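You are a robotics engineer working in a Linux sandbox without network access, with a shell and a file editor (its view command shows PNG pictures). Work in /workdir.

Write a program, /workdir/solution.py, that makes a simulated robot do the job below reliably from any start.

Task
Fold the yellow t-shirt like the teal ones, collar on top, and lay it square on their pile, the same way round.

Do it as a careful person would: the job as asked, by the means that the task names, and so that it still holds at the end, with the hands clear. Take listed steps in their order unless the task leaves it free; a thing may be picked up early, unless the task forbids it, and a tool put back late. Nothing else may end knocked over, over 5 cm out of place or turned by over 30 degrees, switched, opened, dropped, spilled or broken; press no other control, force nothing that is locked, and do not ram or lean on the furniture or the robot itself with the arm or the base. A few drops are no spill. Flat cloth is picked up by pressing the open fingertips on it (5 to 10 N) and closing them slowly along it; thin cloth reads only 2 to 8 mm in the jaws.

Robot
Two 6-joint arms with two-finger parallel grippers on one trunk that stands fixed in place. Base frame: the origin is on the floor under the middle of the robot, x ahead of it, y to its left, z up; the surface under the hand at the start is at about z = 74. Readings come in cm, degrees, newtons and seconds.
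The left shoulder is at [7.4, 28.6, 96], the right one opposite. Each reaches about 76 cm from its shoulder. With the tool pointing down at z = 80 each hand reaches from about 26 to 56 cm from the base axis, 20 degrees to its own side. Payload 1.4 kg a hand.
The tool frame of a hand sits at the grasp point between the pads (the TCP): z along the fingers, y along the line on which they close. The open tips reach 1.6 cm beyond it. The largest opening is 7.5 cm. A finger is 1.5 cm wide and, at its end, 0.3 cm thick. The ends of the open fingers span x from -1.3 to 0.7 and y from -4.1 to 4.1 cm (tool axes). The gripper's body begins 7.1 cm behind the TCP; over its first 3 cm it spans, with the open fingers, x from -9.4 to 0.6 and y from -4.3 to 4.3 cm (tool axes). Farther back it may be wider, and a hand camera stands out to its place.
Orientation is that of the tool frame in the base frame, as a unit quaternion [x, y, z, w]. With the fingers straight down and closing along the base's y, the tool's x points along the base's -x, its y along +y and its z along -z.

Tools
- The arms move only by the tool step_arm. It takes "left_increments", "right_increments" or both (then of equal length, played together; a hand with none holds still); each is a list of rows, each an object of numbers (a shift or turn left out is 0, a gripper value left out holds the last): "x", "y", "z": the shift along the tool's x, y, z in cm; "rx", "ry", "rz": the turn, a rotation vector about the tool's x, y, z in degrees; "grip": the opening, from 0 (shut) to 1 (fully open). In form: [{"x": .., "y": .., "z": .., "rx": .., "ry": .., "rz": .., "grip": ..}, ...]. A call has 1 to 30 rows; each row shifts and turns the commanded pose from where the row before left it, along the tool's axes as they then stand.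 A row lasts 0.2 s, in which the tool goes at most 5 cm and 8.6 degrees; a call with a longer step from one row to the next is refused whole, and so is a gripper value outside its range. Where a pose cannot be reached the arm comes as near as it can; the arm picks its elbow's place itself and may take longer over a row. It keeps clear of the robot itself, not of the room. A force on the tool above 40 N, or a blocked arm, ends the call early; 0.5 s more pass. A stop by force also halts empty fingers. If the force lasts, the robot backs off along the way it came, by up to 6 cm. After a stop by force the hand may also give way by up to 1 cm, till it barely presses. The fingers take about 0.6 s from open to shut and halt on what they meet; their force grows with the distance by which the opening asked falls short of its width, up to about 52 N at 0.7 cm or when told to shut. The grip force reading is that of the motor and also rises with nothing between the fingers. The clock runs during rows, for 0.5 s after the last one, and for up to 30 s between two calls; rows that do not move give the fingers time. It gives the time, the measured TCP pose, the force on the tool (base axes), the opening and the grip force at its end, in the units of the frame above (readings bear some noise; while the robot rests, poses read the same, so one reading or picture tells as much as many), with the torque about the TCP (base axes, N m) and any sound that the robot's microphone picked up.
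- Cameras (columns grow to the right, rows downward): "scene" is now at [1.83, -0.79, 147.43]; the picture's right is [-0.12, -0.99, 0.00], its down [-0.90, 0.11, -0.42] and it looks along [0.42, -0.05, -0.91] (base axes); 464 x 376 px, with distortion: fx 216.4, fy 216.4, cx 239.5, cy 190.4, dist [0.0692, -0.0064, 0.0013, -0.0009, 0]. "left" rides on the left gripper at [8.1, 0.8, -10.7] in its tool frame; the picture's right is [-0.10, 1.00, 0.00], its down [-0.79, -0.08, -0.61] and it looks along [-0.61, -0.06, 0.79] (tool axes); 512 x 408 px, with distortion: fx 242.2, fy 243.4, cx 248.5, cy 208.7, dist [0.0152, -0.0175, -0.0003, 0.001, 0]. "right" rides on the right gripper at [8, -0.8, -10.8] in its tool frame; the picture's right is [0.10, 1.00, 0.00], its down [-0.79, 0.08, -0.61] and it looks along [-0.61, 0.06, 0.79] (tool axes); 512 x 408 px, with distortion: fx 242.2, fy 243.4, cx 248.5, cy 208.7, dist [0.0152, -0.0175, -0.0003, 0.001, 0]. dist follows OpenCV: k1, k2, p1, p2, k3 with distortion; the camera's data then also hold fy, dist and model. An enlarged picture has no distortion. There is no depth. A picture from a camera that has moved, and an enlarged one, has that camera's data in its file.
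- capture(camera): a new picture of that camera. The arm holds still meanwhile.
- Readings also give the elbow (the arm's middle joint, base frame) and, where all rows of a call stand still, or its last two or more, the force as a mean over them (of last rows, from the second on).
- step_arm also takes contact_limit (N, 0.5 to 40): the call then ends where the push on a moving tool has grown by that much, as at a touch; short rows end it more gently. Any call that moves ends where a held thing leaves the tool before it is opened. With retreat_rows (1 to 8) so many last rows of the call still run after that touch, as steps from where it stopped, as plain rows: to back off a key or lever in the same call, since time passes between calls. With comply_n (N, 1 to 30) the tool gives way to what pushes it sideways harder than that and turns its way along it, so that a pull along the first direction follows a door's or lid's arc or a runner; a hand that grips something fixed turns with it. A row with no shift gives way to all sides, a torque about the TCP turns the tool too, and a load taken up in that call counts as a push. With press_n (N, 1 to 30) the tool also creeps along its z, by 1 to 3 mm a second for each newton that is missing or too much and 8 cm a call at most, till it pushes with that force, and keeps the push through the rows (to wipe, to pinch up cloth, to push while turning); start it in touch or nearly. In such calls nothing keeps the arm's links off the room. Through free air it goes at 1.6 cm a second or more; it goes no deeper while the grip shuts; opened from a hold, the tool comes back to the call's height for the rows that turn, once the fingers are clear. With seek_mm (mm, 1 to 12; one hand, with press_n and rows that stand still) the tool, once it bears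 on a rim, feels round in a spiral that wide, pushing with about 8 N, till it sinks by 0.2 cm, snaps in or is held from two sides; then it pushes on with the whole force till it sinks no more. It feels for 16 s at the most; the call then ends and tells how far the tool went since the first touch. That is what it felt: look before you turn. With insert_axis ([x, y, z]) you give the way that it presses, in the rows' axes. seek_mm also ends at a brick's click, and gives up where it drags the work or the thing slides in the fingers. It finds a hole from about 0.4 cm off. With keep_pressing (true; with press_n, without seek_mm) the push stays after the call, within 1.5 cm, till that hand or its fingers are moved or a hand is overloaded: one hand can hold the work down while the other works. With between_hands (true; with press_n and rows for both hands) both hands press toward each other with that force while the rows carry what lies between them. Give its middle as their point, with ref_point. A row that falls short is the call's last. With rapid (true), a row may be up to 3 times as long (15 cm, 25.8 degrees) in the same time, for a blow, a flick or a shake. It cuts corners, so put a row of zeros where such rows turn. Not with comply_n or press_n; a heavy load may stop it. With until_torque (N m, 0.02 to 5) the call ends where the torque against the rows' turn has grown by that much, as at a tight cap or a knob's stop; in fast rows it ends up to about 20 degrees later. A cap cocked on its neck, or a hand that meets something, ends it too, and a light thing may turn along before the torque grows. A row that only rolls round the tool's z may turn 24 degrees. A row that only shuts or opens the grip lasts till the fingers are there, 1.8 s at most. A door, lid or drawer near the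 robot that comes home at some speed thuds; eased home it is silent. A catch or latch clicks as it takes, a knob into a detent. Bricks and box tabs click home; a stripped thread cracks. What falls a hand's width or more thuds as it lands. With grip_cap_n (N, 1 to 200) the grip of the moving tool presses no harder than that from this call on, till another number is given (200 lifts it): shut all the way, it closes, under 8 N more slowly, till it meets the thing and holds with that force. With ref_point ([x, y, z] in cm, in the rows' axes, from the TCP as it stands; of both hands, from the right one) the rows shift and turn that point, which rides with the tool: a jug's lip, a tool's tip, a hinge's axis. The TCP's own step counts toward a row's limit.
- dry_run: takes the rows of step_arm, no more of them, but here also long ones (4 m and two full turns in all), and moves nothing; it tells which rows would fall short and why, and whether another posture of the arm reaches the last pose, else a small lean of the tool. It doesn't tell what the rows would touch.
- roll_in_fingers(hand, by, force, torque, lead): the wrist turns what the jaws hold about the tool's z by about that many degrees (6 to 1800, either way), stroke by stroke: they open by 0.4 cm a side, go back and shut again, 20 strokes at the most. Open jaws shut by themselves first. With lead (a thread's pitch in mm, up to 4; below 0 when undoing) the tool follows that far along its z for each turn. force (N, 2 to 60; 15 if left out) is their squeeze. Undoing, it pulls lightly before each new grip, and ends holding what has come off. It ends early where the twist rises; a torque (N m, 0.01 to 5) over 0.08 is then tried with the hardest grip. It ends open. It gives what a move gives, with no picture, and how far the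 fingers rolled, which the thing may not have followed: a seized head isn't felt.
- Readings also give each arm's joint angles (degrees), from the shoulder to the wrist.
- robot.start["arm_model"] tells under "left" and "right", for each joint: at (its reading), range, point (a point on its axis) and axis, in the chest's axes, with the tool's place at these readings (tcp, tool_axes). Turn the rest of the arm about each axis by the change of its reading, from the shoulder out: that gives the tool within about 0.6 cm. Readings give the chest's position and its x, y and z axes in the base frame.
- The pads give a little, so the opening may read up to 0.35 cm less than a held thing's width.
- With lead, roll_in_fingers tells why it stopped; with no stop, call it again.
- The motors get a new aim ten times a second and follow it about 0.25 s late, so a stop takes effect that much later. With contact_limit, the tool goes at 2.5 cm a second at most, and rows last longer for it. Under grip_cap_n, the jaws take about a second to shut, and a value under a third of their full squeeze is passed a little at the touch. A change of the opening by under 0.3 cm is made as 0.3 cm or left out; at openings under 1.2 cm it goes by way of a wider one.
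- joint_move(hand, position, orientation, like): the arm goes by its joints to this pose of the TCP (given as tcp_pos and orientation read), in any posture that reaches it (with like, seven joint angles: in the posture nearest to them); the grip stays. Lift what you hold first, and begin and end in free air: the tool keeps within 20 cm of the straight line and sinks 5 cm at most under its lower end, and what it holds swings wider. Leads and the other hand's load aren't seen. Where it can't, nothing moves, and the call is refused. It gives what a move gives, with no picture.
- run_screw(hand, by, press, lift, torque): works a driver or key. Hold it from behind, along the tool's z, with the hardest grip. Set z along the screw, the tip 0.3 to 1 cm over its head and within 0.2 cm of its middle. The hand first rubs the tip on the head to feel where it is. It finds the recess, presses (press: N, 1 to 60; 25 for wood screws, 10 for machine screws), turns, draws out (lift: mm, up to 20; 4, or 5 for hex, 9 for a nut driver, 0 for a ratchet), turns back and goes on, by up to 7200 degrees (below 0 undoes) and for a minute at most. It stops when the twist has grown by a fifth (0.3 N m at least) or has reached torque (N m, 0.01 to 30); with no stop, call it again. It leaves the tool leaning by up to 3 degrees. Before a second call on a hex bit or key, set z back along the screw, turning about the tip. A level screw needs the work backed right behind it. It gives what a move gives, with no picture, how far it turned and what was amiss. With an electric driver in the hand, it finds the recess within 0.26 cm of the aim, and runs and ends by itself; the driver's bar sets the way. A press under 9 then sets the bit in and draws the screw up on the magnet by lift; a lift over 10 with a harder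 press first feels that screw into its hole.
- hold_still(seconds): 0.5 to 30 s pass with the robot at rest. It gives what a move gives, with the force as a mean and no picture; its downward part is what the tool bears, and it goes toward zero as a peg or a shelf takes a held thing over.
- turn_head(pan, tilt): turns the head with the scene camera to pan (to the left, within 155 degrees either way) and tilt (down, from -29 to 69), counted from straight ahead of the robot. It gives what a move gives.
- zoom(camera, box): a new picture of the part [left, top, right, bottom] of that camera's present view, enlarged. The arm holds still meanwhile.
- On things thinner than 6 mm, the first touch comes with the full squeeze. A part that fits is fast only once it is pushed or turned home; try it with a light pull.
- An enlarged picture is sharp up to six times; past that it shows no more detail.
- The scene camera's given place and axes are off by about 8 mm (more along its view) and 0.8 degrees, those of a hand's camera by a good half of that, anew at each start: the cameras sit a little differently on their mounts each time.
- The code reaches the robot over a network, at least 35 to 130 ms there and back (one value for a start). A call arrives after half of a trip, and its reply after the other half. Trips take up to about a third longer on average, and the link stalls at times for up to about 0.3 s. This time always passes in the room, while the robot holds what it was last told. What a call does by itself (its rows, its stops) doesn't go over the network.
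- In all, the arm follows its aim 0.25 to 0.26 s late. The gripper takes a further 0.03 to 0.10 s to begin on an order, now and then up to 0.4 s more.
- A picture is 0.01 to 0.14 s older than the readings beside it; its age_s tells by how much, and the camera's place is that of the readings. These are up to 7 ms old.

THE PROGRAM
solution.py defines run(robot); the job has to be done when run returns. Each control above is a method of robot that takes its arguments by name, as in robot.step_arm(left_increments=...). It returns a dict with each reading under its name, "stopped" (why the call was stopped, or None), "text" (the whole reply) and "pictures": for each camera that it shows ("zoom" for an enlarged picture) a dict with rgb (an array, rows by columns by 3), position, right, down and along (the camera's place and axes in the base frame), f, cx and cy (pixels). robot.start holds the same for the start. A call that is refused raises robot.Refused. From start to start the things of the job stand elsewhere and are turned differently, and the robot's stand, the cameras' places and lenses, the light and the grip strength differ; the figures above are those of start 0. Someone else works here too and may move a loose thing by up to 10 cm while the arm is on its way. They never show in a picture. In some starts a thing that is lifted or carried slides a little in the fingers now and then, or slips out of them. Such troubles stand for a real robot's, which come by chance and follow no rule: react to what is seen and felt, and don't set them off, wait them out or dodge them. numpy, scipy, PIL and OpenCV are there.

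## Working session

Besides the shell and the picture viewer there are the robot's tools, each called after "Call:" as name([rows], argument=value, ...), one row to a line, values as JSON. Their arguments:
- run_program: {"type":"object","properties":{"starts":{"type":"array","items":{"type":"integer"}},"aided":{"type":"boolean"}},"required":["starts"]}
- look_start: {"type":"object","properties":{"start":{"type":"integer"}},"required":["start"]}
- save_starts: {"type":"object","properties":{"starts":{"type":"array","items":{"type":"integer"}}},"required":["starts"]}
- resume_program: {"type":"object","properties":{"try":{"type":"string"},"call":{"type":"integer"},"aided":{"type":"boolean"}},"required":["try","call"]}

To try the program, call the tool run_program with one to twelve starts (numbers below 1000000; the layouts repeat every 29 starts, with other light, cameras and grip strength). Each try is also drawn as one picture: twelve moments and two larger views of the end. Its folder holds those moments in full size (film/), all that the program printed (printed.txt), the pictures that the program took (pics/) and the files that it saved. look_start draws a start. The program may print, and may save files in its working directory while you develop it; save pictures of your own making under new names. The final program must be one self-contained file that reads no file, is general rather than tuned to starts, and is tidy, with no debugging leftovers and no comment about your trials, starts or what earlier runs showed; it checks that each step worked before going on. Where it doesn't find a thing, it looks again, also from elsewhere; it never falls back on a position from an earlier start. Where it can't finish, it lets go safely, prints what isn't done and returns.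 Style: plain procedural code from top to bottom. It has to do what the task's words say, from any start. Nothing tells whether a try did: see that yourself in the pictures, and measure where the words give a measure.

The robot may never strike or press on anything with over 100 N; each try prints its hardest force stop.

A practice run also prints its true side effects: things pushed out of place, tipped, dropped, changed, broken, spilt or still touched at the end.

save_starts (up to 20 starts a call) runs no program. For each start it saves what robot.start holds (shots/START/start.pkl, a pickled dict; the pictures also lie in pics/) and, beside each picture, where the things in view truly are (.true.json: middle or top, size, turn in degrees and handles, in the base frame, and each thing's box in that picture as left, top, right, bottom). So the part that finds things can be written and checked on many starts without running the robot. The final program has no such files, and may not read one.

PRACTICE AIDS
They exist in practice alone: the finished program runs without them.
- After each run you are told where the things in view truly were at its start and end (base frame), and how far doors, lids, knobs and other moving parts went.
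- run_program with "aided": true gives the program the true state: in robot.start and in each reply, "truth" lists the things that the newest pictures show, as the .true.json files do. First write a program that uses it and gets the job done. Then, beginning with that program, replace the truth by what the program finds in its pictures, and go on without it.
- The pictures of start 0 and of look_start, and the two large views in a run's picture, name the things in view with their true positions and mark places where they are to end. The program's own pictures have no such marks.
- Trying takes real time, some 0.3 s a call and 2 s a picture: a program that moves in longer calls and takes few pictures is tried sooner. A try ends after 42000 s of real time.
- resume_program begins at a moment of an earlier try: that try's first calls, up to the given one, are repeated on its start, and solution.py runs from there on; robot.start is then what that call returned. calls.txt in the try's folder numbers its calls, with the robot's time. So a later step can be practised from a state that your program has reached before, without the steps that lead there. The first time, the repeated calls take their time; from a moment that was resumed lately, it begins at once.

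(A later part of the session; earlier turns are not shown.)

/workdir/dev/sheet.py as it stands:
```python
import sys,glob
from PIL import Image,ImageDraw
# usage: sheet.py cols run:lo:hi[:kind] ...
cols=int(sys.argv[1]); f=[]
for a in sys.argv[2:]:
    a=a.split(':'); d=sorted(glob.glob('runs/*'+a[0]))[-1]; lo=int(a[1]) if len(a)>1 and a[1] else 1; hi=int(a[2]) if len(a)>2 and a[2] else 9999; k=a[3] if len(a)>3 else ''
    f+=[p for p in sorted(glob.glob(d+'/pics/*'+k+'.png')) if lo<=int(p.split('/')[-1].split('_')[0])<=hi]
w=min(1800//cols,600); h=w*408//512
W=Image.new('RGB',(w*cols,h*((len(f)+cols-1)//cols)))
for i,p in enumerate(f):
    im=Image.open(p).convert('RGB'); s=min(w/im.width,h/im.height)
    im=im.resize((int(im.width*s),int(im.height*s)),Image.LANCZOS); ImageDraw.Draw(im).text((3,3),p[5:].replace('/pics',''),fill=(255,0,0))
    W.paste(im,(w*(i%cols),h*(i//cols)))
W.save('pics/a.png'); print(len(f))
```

View /workdir/pics/a.png

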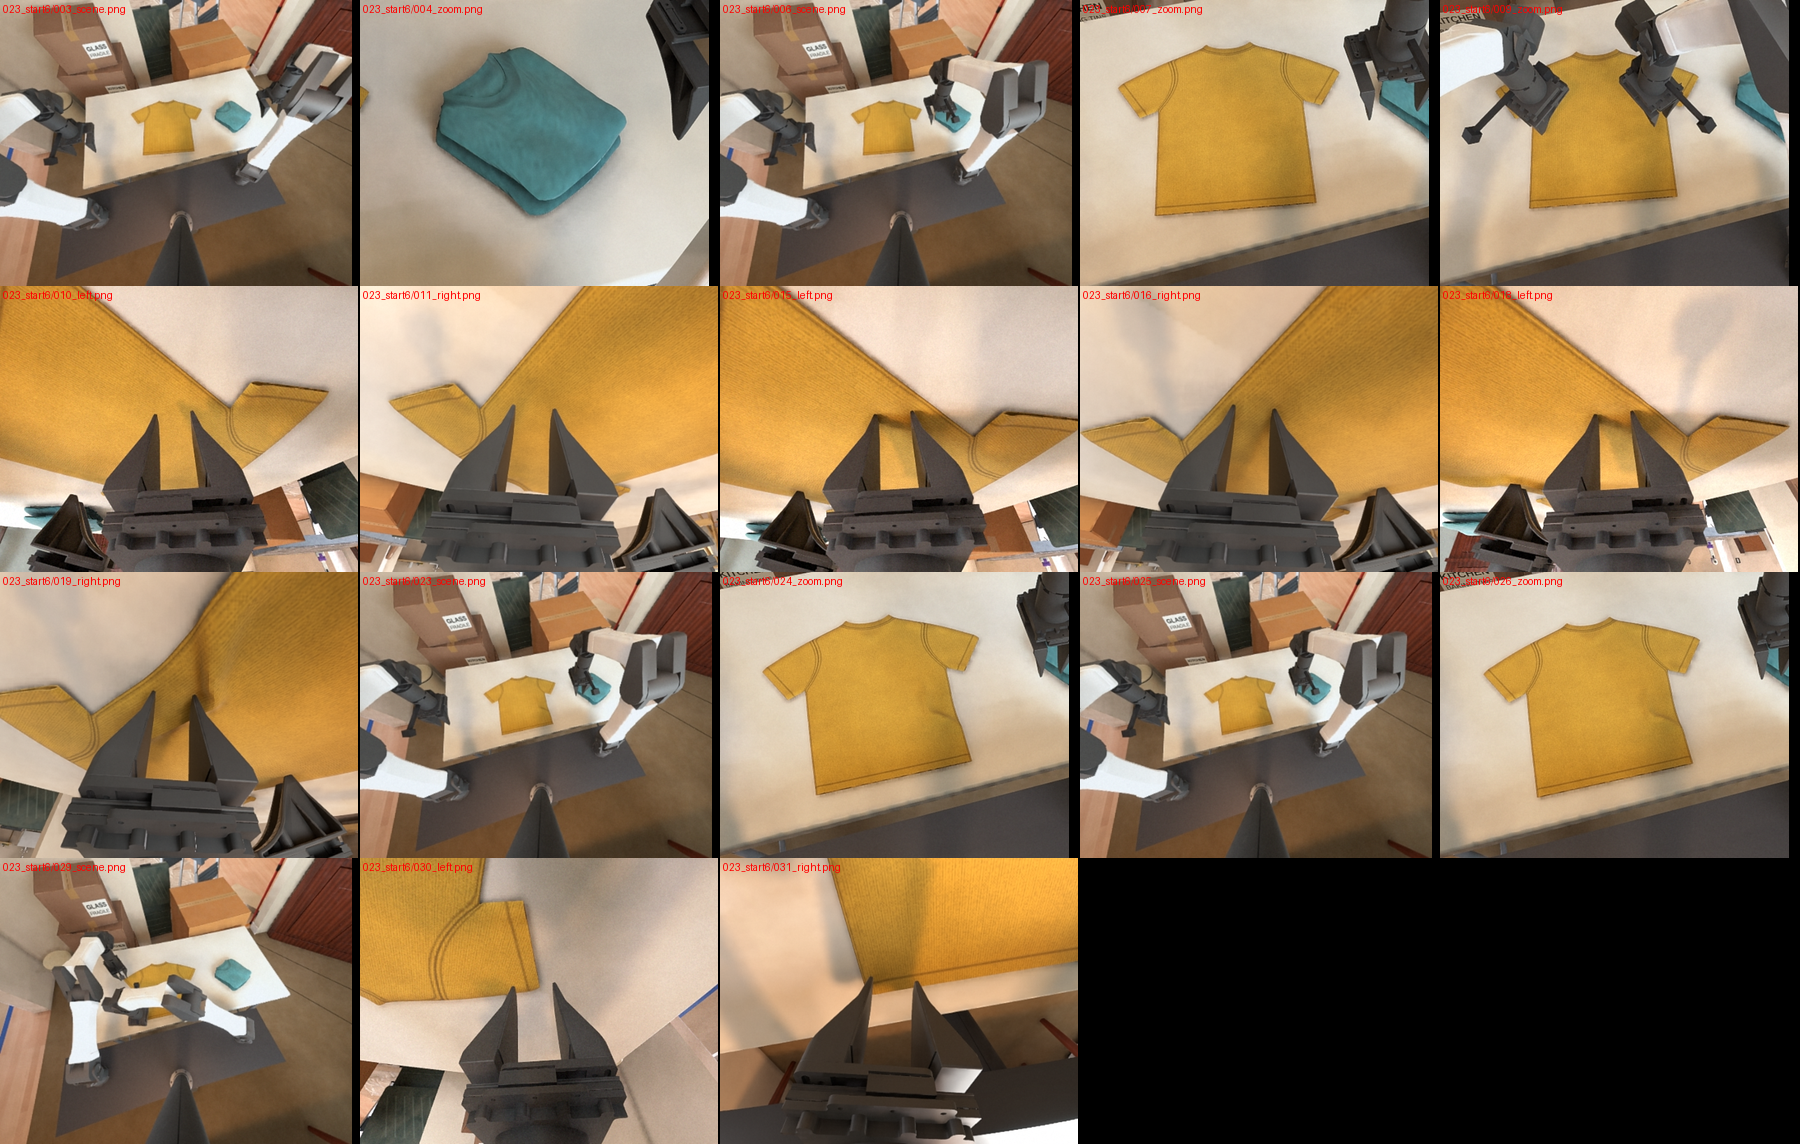

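```bash
cd /workdir; ls runs/023_start6/film; python3 - <<'E'
from PIL import Image
import glob
f=sorted(glob.glob('runs/023_start6/film/*.png')+glob.glob('runs/023_start6/film/*.jpg'))
a=Image.open('runs/023_start6/pics/029_scene.png').crop((50,60,320,280)).resize((864,704),Image.LANCZOS)
b=Image.open('runs/023_start6/film.png'); print(b.size)
b=b.crop((0,b.height//2,b.width,b.height))
W=Image.new('RGB',(max(b.width,864),704+b.height)); W.paste(a,(0,0)); W.paste(b,(0,704)); W.save('pics/a.png')
E
grep -v "'size'" runs/023_start26/log.txt | cut -c1-170 | grep -v "park\|press_on"
```

```text
00_0s.png
01_4s.png
02_7s.png
03_7s.png
04_12s.png
05_18s.png
06_18s.png
07_19s.png
08_24s.png
09_24s.png
10_24s.png
11_27s.png
(1280, 1000)
== look_round at 1.4
   pile [ 27.5 -29.4  74. ] 1.8 seen 0.74 excess 0.4
== square_up at 6.6
   flat [21.6  4.  74. ] 13.1 seen 0.97 excess 0.2
   truth {'centre': [40.6, 8.9, 74.2], 'top_z': 74.8, 'own_corners': [[23.8, -10.2, 74.2], [17.3, 19.2, 74.2], [45.5, 33.6, 74.3], [55.4, -11.4, 74.3]], 'neck': [58.1, 12
   locate left [ 0.99  0.1   0.46 -0.26 -0.22  1.56] share 0.99 191 [-0.08  0.3  -0.04]
   locate right [ 1.27 -0.52  0.09 -0.56  2.23 -4.45] share 1.00 156 [ 0.06 -0.38  0.08]
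  173  15.5 slide l [51.51 12.23 74.5 ] err [-0.04  0.09  0.27] 0.2deg F [-3.7, 0.6, 2.2] gap 3.06 0.1 
  173  15.5 slide r [ 51.36 -10.57  74.55] err [0.38 0.44 0.1 ] 1.3deg F [2.0, 1.9, 6.2] gap 3.02 0.2 
  206  16.6 slide l [51.52 12.2  79.22] err [-0.01  0.04 -0.13] 0.3deg F [-0.4, -0.4, -1.3] gap 3.06 0.1 
  206  16.6 slide r [ 51.08 -10.92  79.  ] err [0.01 0.01 0.03] 0.5deg F [-0.8, -0.5, -0.2] gap 3.06 0.1 
== square_up at 19.1
   flat [28.   1.5 74. ] 0.2 seen 1.00 excess 0.3
   truth {'centre': [47.4, 1.6, 74.2], 'top_z': 74.8, 'own_corners': [[26.9, -13.2, 74.2], [27.3, 16.9, 74.2], [56.8, 24.5, 74.2], [57.4, -21.3, 74.2]], 'neck': [65.3, 1.
== fold_left_side at 19.1
   after [28.1  1.6 74. ] 0.0 seen 0.73 excess 11.3
   truth {'centre': [47.4, 1.6, 74.2], 'top_z': 74.8, 'own_corners': [[26.9, -13.2, 74.2], [27.3, 16.9, 74.2], [56.8, 24.5, 74.2], [57.4, -21.3, 74.2]], 'neck': [65.3, 1.
   before [28.   1.5 74. ] 0.1 seen 1.00 excess 0.3
   locate left [ 1.22  0.13  0.14 -0.11 -0.19  1.46] share 1.00 129 [-0.08  0.3  -0.04]
   locate right [ 1.8  -1.75 -0.01 -1.77  0.12 -5.1 ] share 1.00 138 [ 0.11 -0.38  0.11]
  380  29.4 pinch l [55.86 22.16 74.13] err [-0.25  0.16  0.51] 0.9deg F [-3.0, 2.3, 8.3] gap 0.36 42.5 
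  380  29.4 pinch r [28.97 16.26 74.54] err [0.47 0.51 0.51] 1.6deg F [-0.9, 4.3, 8.1] gap 0.22 51.3 
  473  32.9 fold_side l [55.96 -0.34 75.87] err [0.08 0.03 0.07] 0.7deg F [-0.3, -0.2, 1.1] gap 0.32 42.6 
  473  32.9 fold_side r [29.25  9.68 75.76] err [0.27 0.05 0.16] 0.7deg F [-0.6, -0.5, 1.1] gap 0.22 50.6 
  719  39.8 stroke_off l [55.98 -2.45 82.67] err [ 0.1  -0.08 -0.13] 0.3deg F [4.1, -2.2, -0.4] gap 1.94 0.1 
  719  39.8 stroke_off r [29.03  7.45 82.48] err [ 0.05 -0.18 -0.12] 0.6deg F [0.2, -0.7, -1.4] gap 1.91 0.0 
== fold_left_side at 45.2
   after [27.   0.1 74. ] 2.2 seen 0.81 excess 0.4
   truth {'centre': [46.9, -0.6, 74.5], 'top_z': 76.9, 'own_corners': [[26.6, -12.3, 74.2], [27.8, 6.6, 75.8], [56.3, -3.0, 76.1], [57.0, -20.5, 74.2]], 'neck': [64.8, 2.
== fold_right_side at 45.2
   after [27.7  0.1 74. ] 2.1 seen 0.68 excess 11.3
   truth {'centre': [46.9, -0.6, 74.5], 'top_z': 76.9, 'own_corners': [[26.6, -12.3, 74.2], [27.8, 6.6, 75.8], [56.3, -3.0, 76.1], [57.0, -20.5, 74.2]], 'neck': [64.8, 2.
   before [27.   0.1 74. ] 2.2 seen 0.81 excess 0.3
   locate right [ 1.94 -0.78 -0.24 -0.08  1.19 -4.32] share 1.00 164 [ 0.05 -0.44  0.08]
   locate left [ 1.65  0.42  0.03  0.42 -0.13  1.78] share 0.99 137 [-0.04  0.36  0.  ]
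  854  55.5 pinch r [ 55.3  -18.19  74.2 ] err [-0.24 -0.24  0.46] 0.9deg F [-4.1, -2.5, 7.0] gap 0.22 38.5 
  854  55.5 pinch l [ 28.56 -11.24  74.43] err [ 0.4  -0.63  0.5 ] 1.6deg F [-1.8, -2.3, 9.2] gap 0.29 32.7 
  995  59.0 fold_side r [54.6   3.12 75.8 ] err [ 0.13 -0.16  0.  ] 0.7deg F [2.3, 1.3, 0.3] gap 0.22 38.3 
  995  59.0 fold_side l [28.53 -8.53 75.76] err [0.08 0.01 0.16] 0.4deg F [-0.4, 0.1, 1.8] gap 0.25 31.1 
 1061  61.2 stroke_off r [54.58  5.27 82.52] err [ 0.18 -0.   -0.28] 0.3deg F [-1.4, -1.2, -0.9] gap 1.91 0.0 
 1061  61.2 stroke_off l [28.28 -6.56 82.64] err [-0.1  -0.01  0.04] 0.2deg F [-0.4, 0.1, -1.5] gap 1.94 0.1 
== fold_right_side at 66.4
   after [27.9  0.9 74. ] -1.3 seen 0.81 excess 0.2
   truth {'centre': [46.6, 1.3, 74.7], 'top_z': 77.1, 'own_corners': [[26.5, -6.3, 76.0], [27.8, 7.1, 75.8], [55.5, -2.8, 75.8], [54.7, 4.6, 75.4]], 'neck': [64.4, 1.2, 7
== turn_round at 66.4
   strip [27.9  0.9 74. ] -1.2 seen 0.81 excess 0.2
   truth {'centre': [46.6, 1.3, 74.7], 'top_z': 77.1, 'own_corners': [[26.5, -6.3, 76.0], [27.8, 7.1, 75.8], [55.5, -2.8, 75.8], [54.7, 4.6, 75.4]], 'neck': [64.4, 1.2, 7
   locate left [ 1.71  0.22 -0.12  0.86 -0.78  1.16] share 1.00 116 [-0.08  0.3  -0.04]
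   locate right [ 1.01 -0.42 -0.41 -2.77 -0.26 -5.35] share 1.00 107 [ 0.16 -0.39  0.15]
 1253  77.1 slide l [50.12  7.28 74.7 ] err [-0.05  0.22  0.28] 0.7deg F [1.5, -0.2, 3.0] gap 1.44 0.1 
 1253  77.1 slide r [40.9  -5.92 74.68] err [ 2.26  0.47 -0.04] 5.0deg F [4.4, -0.5, 12.1] gap 1.51 0.1 
 1273  78.2 slide l [50.18  7.19 79.21] err [ 0.01  0.11 -0.32] 0.4deg F [-0.7, 1.1, -0.9] gap 1.44 0.1 
 1273  78.2 slide r [38.84 -6.35 78.64] err [-0.2   0.09  0.36] 0.6deg F [1.1, 0.4, -1.1] gap 1.51 0.0 
== turn_round at 81.5
   strip [44.6 18.8 74. ] -80.4 seen 0.82 excess 1.2
   truth {'centre': [46.2, 0.1, 74.7], 'top_z': 76.9, 'own_corners': [[33.9, 17.4, 75.9], [49.4, 19.2, 75.5], [43.4, -8.8, 75.8], [50.5, -7.0, 75.4]], 'neck': [48.5, -17.
   locate left [ 1.32  0.48  0.13 -0.2   1.09  1.19] share 0.98 253 [-0.08  0.36 -0.04]
   locate right [ 1.18 -0.27  0.08 -1.27 -0.6  -4.89] share 1.00 119 [ 0.1  -0.44  0.11]
 1445  91.8 slide l [54.87  4.59 74.84] err [-0.06  0.17  0.46] 0.6deg F [-3.3, 2.7, 1.4] gap 1.44 0.5 
 1445  91.8 slide r [40.67 -4.87 74.68] err [1.16 0.12 0.4 ] 2.8deg F [2.3, -1.6, 10.5] gap 1.51 0.1 
 1468  92.9 slide l [54.95  4.48 79.47] err [ 0.04 -0.05 -0.29] 0.5deg F [-0.7, -0.2, -0.7] gap 1.44 0.1 
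 1468  92.9 slide r [39.37 -5.   78.96] err [-0.31 -0.    0.32] 0.5deg F [0.5, -0.7, -0.7] gap 1.51 0.0 
== turn_round at 96.2
   strip [70.6  3.6 74. ] -173.4 seen 0.73 excess 0.4
   truth {'centre': [48.6, 0.8, 74.7], 'top_z': 76.8, 'own_corners': [[67.2, 10.5, 75.8], [67.7, -1.5, 75.4], [39.7, 4.2, 75.7], [41.2, -3.1, 75.3]], 'neck': [31.1, -0.9,
== fold_in_half at 96.2
   half [31.7 -1.3 74. ] 5.6 length 38.3 width 16.9
   truth {'centre': [48.6, 0.8, 74.7], 'top_z': 76.8, 'own_corners': [[67.2, 10.5, 75.8], [67.7, -1.5, 75.4], [39.7, 4.2, 75.7], [41.2, -3.1, 75.3]], 'neck': [31.1, -0.9,
   locate right [ 1.17 -1.07 -0.18 -3.53  2.82 -3.75] share 0.97 68 [ 0.01 -0.37  0.04]
   locate left [1.26 0.27 0.04 2.1  1.29 0.58] share 0.99 167 [-0.17  0.29 -0.11]
 1577 104.6 pinch r [34.6  -5.84 74.87] err [-0.12 -0.19  0.62] 0.2deg F [-2.9, -3.0, 6.2] gap 0.4 16.3 
 1577 104.6 pinch l [34.25  5.33 74.76] err [-0.21  0.22  0.6 ] 0.4deg F [-1.8, 2.2, 7.2] gap 0.36 18.6 
 1657 107.1 fold_in_half l [19.87  4.1  89.82] err [ 0.02 -0.13  0.32] 0.6deg F [0.7, -0.8, -0.3] gap 0.36 18.0 
 1657 107.1 fold_in_half r [21.29 -7.18 89.65] err [0.09 0.26 0.15] 0.6deg F [0.4, 0.4, -1.0] gap 0.4 15.5 
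   hem 16.9
   truth {'centre': [29.3, -0.2, 79.2], 'top_z': 90.8, 'own_corners': [[45.9, 10.2, 76.0], [46.7, -4.1, 75.4], [22.2, 3.4, 84.1], [24.0, -4.2, 83.5]], 'neck': [20.0, -2.1
 1719 110.0 fold_in_half l [44.75  6.77 76.46] err [0.18 0.13 0.16] 0.5deg F [-3.8, 1.4, 0.4] gap 0.36 18.0 
 1719 110.0 fold_in_half r [46.06 -5.28 76.51] err [ 0.13 -0.24  0.21] 0.2deg F [-3.7, -1.6, 0.0] gap 0.36 15.2 
 1759 112.2 stroke_off l [47.16  7.18 83.18] err [ 0.1   0.3  -0.12] 0.2deg F [-2.9, 0.7, -0.7] gap 2.45 0.0 
 1759 112.2 stroke_off r [48.41 -5.01 83.22] err [ 0.   -0.21 -0.08] 0.3deg F [0.9, 1.1, 0.2] gap 2.48 0.1 
== fold_in_half at 115.5
   half [31.5 -0.1 74. ] 5.2 length 18.3 width 18.2
   truth {'centre': [38.9, 0.9, 75.3], 'top_z': 78.0, 'own_corners': [[47.3, 10.5, 75.6], [48.3, -3.9, 75.5], [40.4, 5.1, 75.5], [41.4, 0.3, 75.1]], 'neck': [46.4, -0.3, 
== line_up at 115.5
   pile [ 27.5 -29.4  74. ] 1.7 seen 0.74 excess 0.4
   packet [40.2  0.2 74. ] 4.3 seen 1.00 excess 0.5
   truth {'centre': [38.9, 0.9, 75.3], 'top_z': 78.0, 'own_corners': [[47.3, 10.5, 75.6], [48.3, -3.9, 75.5], [40.4, 5.1, 75.5], [41.4, 0.3, 75.1]], 'neck': [46.4, -0.3, 
   locate right [ 1.74 -0.7  -0.8  -1.76  0.54 -4.21] share 1.00 180 [-0.   -0.49  0.04]
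 1970 128.2 slide r [23.92 -4.12 75.15] err [ 0.05 -0.14 -0.01] 0.8deg F [1.7, 1.0, 3.0] gap 7.45 0.1 
 1998 129.2 slide r [23.87 -4.22 80.08] err [ 0.02 -0.21  0.15] 0.7deg F [0.4, 1.2, -0.6] gap 7.45 0.0 
== line_up at 129.2
   pile [ 27.5 -29.4  74. ] 1.8 seen 0.74 excess 0.4
   packet [26.5 -4.2 74. ] 3.9 seen 0.72 excess 0.4
   truth {'centre': [25.4, -4.1, 75.2], 'top_z': 77.8, 'own_corners': [[34.3, 5.4, 75.6], [34.8, -9.0, 75.5], [26.8, 0.1, 75.4], [27.9, -4.7, 75.1]], 'neck': [33.0, -5.5,
== lay_on_pile at 132.6
   locate right [ 2.16 -0.64 -0.43 -4.45 -0.06 -3.35] share 0.95 100 [ 0.01 -0.43  0.04]
 2093 140.6 pinch r [23.22 -9.02 74.86] err [-0.66 -0.11  0.83] 2.4deg F [-0.9, -2.4, 7.5] gap 0.65 42.0 
 2173 143.4 lay_on_pile r [ 23.82 -24.82  82.46] err [ 0.06 -0.03 -0.04] 0.3deg F [-1.7, 0.4, 0.2] gap 0.61 41.7 
   truth {'centre': [24.1, -19.6, 78.4], 'top_z': 84.9, 'own_corners': [[31.6, -9.8, 75.6], [33.7, -23.0, 79.6], [25.1, -16.2, 75.7], [26.5, -19.2, 78.1]], 'neck': [32.6,
 2236 145.1 lay_on_pile r [ 24.07 -33.2   82.52] err [ 0.04 -0.05  0.02] 0.4deg F [-1.1, 1.4, 1.2] gap 0.61 41.4 
   held [-2.   2.1] 9.0 seen 0.41 excess 0.6 -1.4617956399913263 -5.3618841122123495
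   truth {'centre': [24.5, -26.8, 80.0], 'top_z': 85.0, 'own_corners': [[32.4, -16.5, 75.3], [34.0, -31.1, 79.6], [25.8, -22.8, 79.8], [26.8, -26.7, 80.0]], 'neck': [32.8
 2302 146.8 lay_on_pile r [ 24.01 -35.62  80.32] err [-0.1   0.04  0.12] 0.5deg F [-1.7, 1.7, 0.4] gap 0.61 41.2 
   truth {'centre': [24.7, -28.7, 79.4], 'top_z': 82.8, 'own_corners': [[32.9, -18.0, 77.5], [34.2, -33.1, 79.4], [26.0, -24.9, 79.7], [26.9, -28.8, 79.2]], 'neck': [33.0
 2386 149.3 lay_on_pile r [ 24.25 -39.69  88.29] err [ 0.02 -0.04  0.09] 0.5deg F [0.7, -1.3, -0.1] gap 3.02 0.1 
 2434 150.9 lay_on_pile r [ 23.55 -29.57  97.01] err [ 0.04 -0.06  0.01] 0.3deg F [0.1, -0.4, -1.2] gap 7.45 0.1 
   laid [-1.8  0.4] 5.8 seen 0.55 excess 1.3
   truth {'centre': [24.6, -28.8, 79.3], 'top_z': 82.5, 'own_corners': [[32.9, -18.0, 77.5], [34.2, -33.3, 79.3], [26.0, -24.9, 79.7], [26.9, -28.8, 79.1]], 'neck': [33.0
```

View /workdir/pics/a.png

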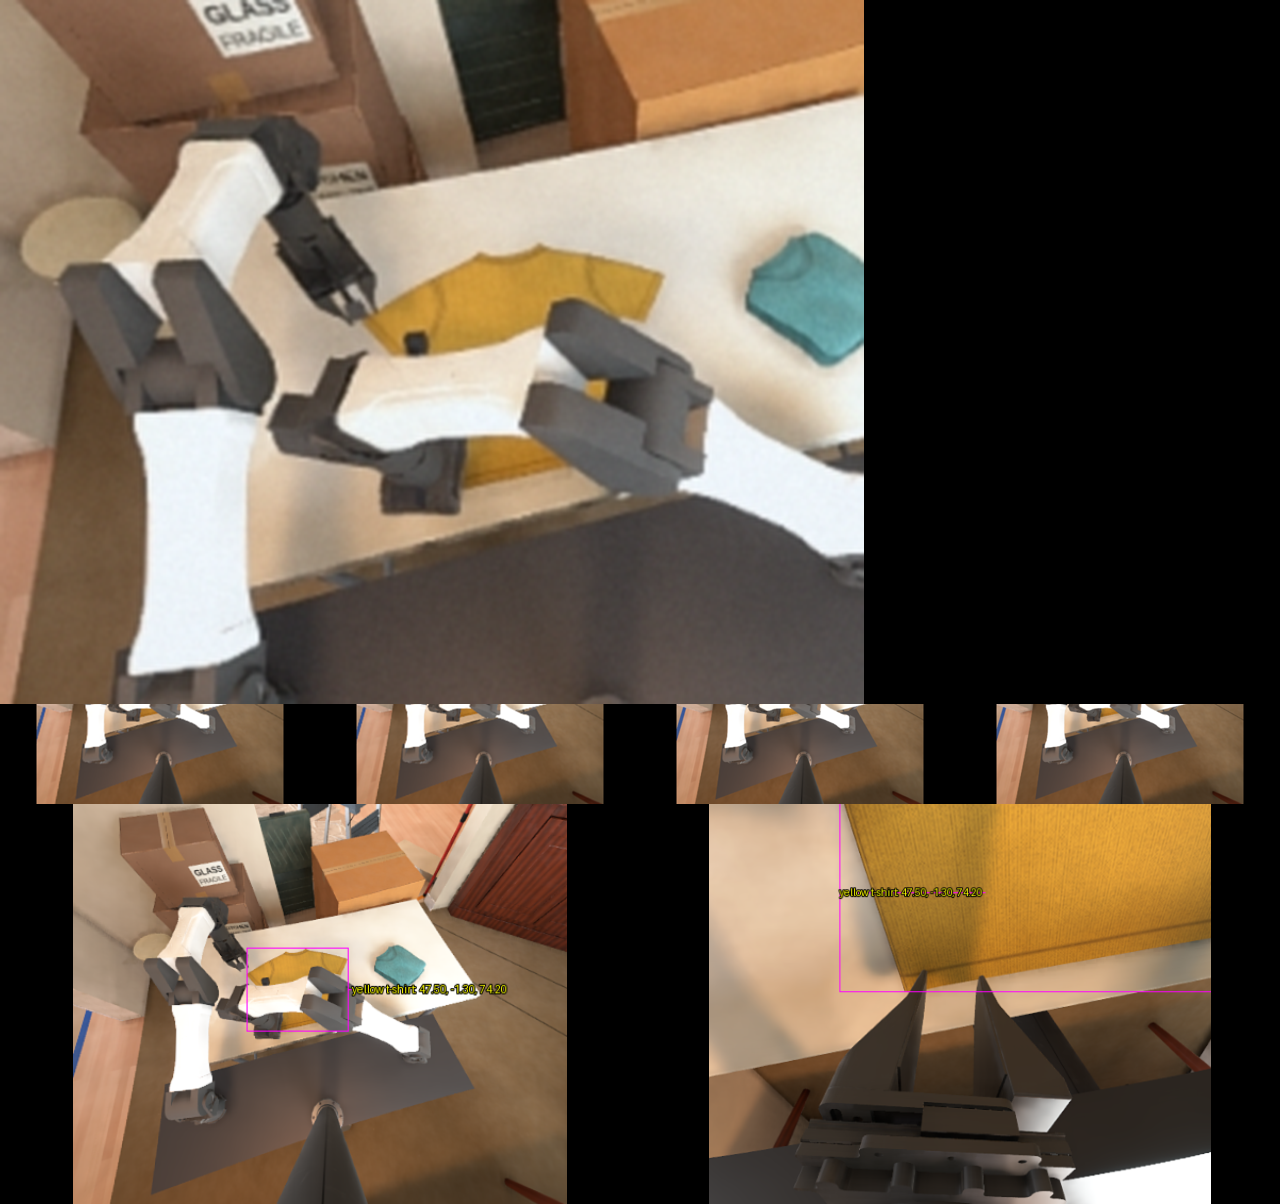

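```bash
cd /workdir; grep "press_on\|>" runs/023_start26/log.txt | cut -c1-150 | sed -n 7,20p; grep "'size'" runs/023_start26/log.txt | tail -12; python3 dev/sheet.py 6 023_start26:24:100
```

```text
  261  25.0 press_on l [55.3  23.4  78.75] err [-0.04 -0.03  0.05] 0.6deg F [-4.8, 0.7, -0.1] gap 3.35 0.0 
  261  25.0 press_on r [29.11 16.21 78.87] err [ 0.15 -0.01  0.17] 0.6deg F [-2.1, -4.5, 0.0] gap 3.35 0.0 
  284  26.7 press_on l [55.18 23.33 74.67] err [ 0.06 -0.06  0.07] 0.3deg F [1.1, 0.4, 0.7] gap 3.35 0.1 
  284  26.7 press_on r [28.52 17.34 74.59] err [ 0.08 -0.1   0.09] 0.2deg F [-0.4, -1.3, 1.8] gap 3.35 0.0 
  334  27.9 press_on l [55.21 23.37 74.2 ] err [ 0.09 -0.02 -0.4 ] 0.2deg F [2.7, 0.8, 8.2] gap 3.35 0.1 
  334  27.9 press_on r [28.65 17.28 74.47] err [ 0.21 -0.16 -0.03] 0.5deg F [-0.2, 0.1, 6.2] gap 3.35 0.4 
  751  51.1 press_on r [ 54.65 -18.54  78.64] err [-0.11 -0.12 -0.06] 0.3deg F [2.5, 0.7, 0.8] gap 3.42 0.1 
  751  51.1 press_on l [ 28.47 -12.01  78.64] err [-0.12  0.01 -0.06] 0.2deg F [1.4, -3.1, -0.8] gap 3.46 0.1 
  769  52.8 press_on r [ 54.69 -19.3   74.68] err [0.07 0.08 0.07] 0.5deg F [-3.8, 0.0, 0.7] gap 3.42 0.1 
  769  52.8 press_on l [ 28.15 -12.3   74.63] err [-0.01  0.    0.13] 0.3deg F [-0.5, -0.3, 1.3] gap 3.46 0.1 
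  804  54.0 press_on r [ 54.7  -19.3   74.24] err [ 0.08  0.08 -0.37] 0.6deg F [-1.2, -0.5, 7.1] gap 3.42 0.1 
  804  54.0 press_on l [ 28.23 -12.23  74.41] err [ 0.07  0.08 -0.09] 0.5deg F [-2.0, 0.5, 6.7] gap 3.46 0.0 
 1082  70.1 press_on l [38.38  5.86 78.88] err [ 0.04 -0.01  0.18] 0.2deg F [-0.9, 0.8, 1.4] gap 1.55 0.1 
 1082  70.1 press_on r [52.83 -4.59 78.85] err [0.02 0.04 0.15] 0.4deg F [-4.5, -2.8, -0.3] gap 1.51 0.0 
   truth {'centre': [26.3, -28.8, 77.0], 'size': [18.0, 19.9, 2.0], 'yaw': -87.0}
   truth {'centre': [25.7, -28.3, 75.0], 'size': [18.0, 19.9, 2.0], 'yaw': -90.0}
   truth {'centre': [26.3, -28.8, 77.0], 'size': [18.0, 19.9, 2.0], 'yaw': -87.0}
   truth {'centre': [25.7, -28.3, 75.0], 'size': [18.0, 19.9, 2.0], 'yaw': -90.0}
   truth {'centre': [26.3, -28.8, 77.0], 'size': [18.0, 19.9, 2.0], 'yaw': -87.0}
   truth {'centre': [25.7, -28.3, 75.0], 'size': [18.0, 19.9, 2.0], 'yaw': -90.0}
   truth {'centre': [26.5, -30.1, 77.0], 'size': [18.0, 19.9, 2.0], 'yaw': -87.0}
   truth {'centre': [25.7, -28.6, 75.0], 'size': [18.0, 19.9, 2.0], 'yaw': -89.0}
   truth {'centre': [26.5, -30.1, 77.0], 'size': [18.0, 19.9, 2.0], 'yaw': -87.0}
   truth {'centre': [25.7, -28.6, 75.0], 'size': [18.0, 19.9, 2.0], 'yaw': -89.0}
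   truth {'centre': [26.5, -30.1, 77.0], 'size': [18.0, 19.9, 2.0], 'yaw': -87.0}
   truth {'centre': [25.7, -28.6, 75.0], 'size': [18.0, 19.9, 2.0], 'yaw': -89.0}
43
```

View /workdir/pics/a.png

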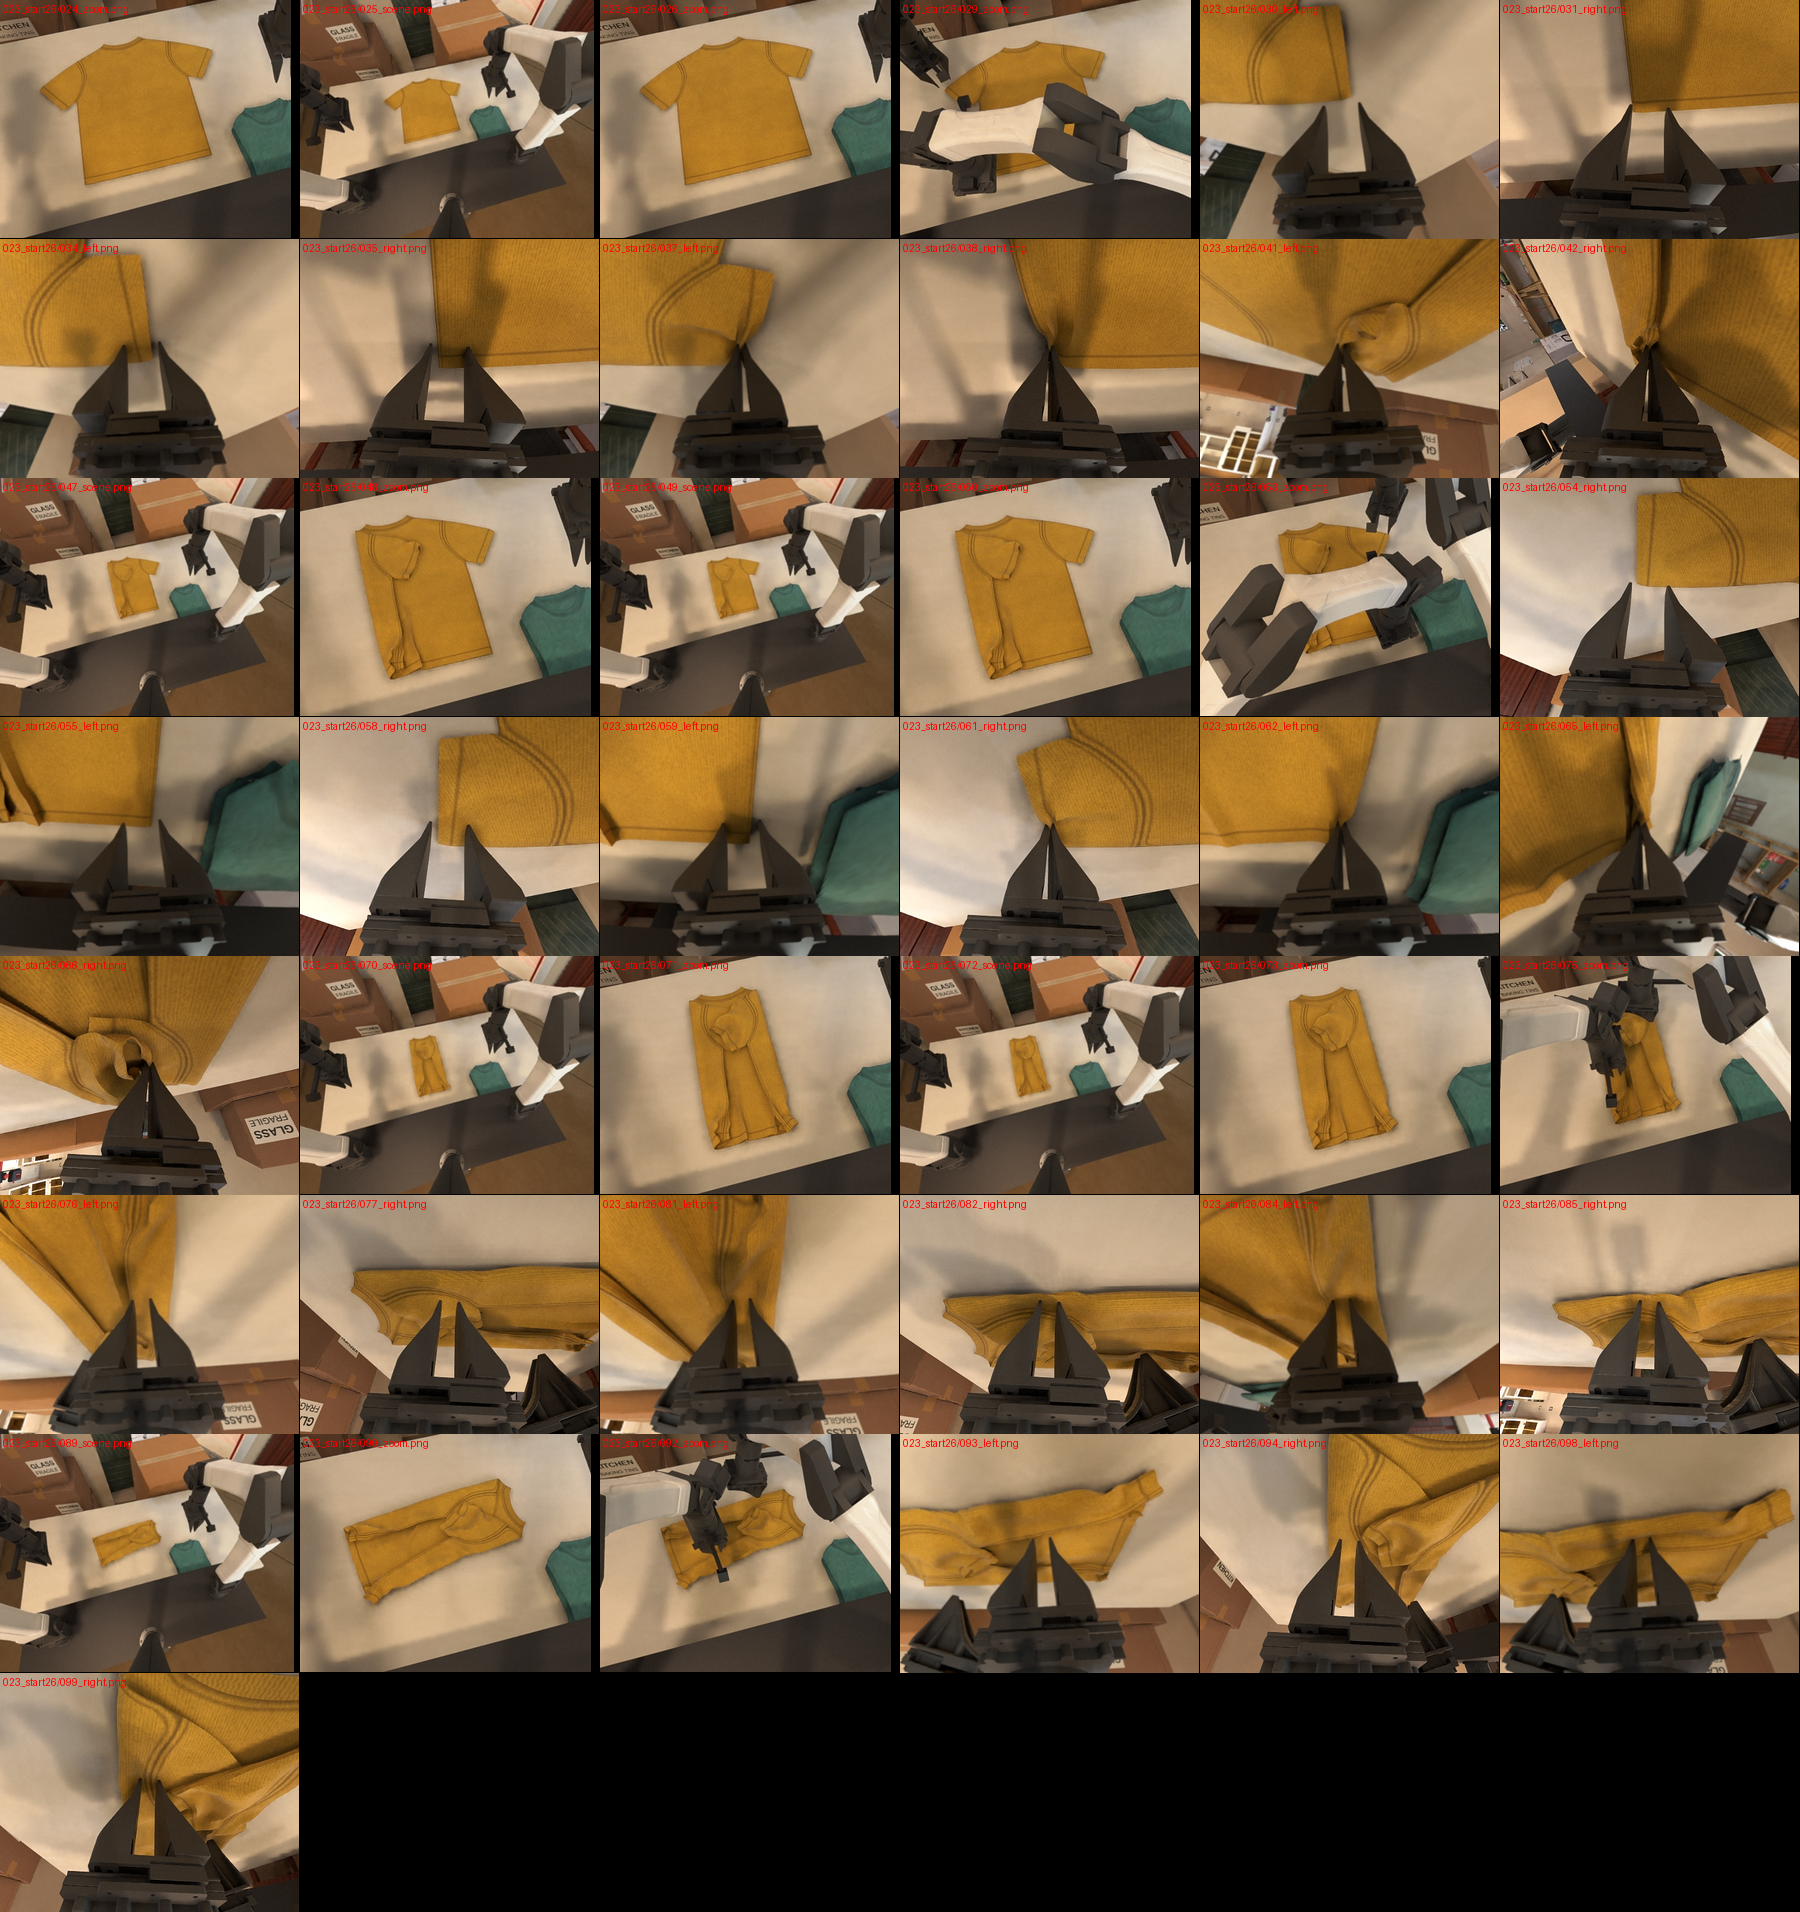

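```bash
cd /workdir; python3 dev/sheet.py 5 023_start26:104:200:zoom 023_start26:135:200:right
```

```text
26
```

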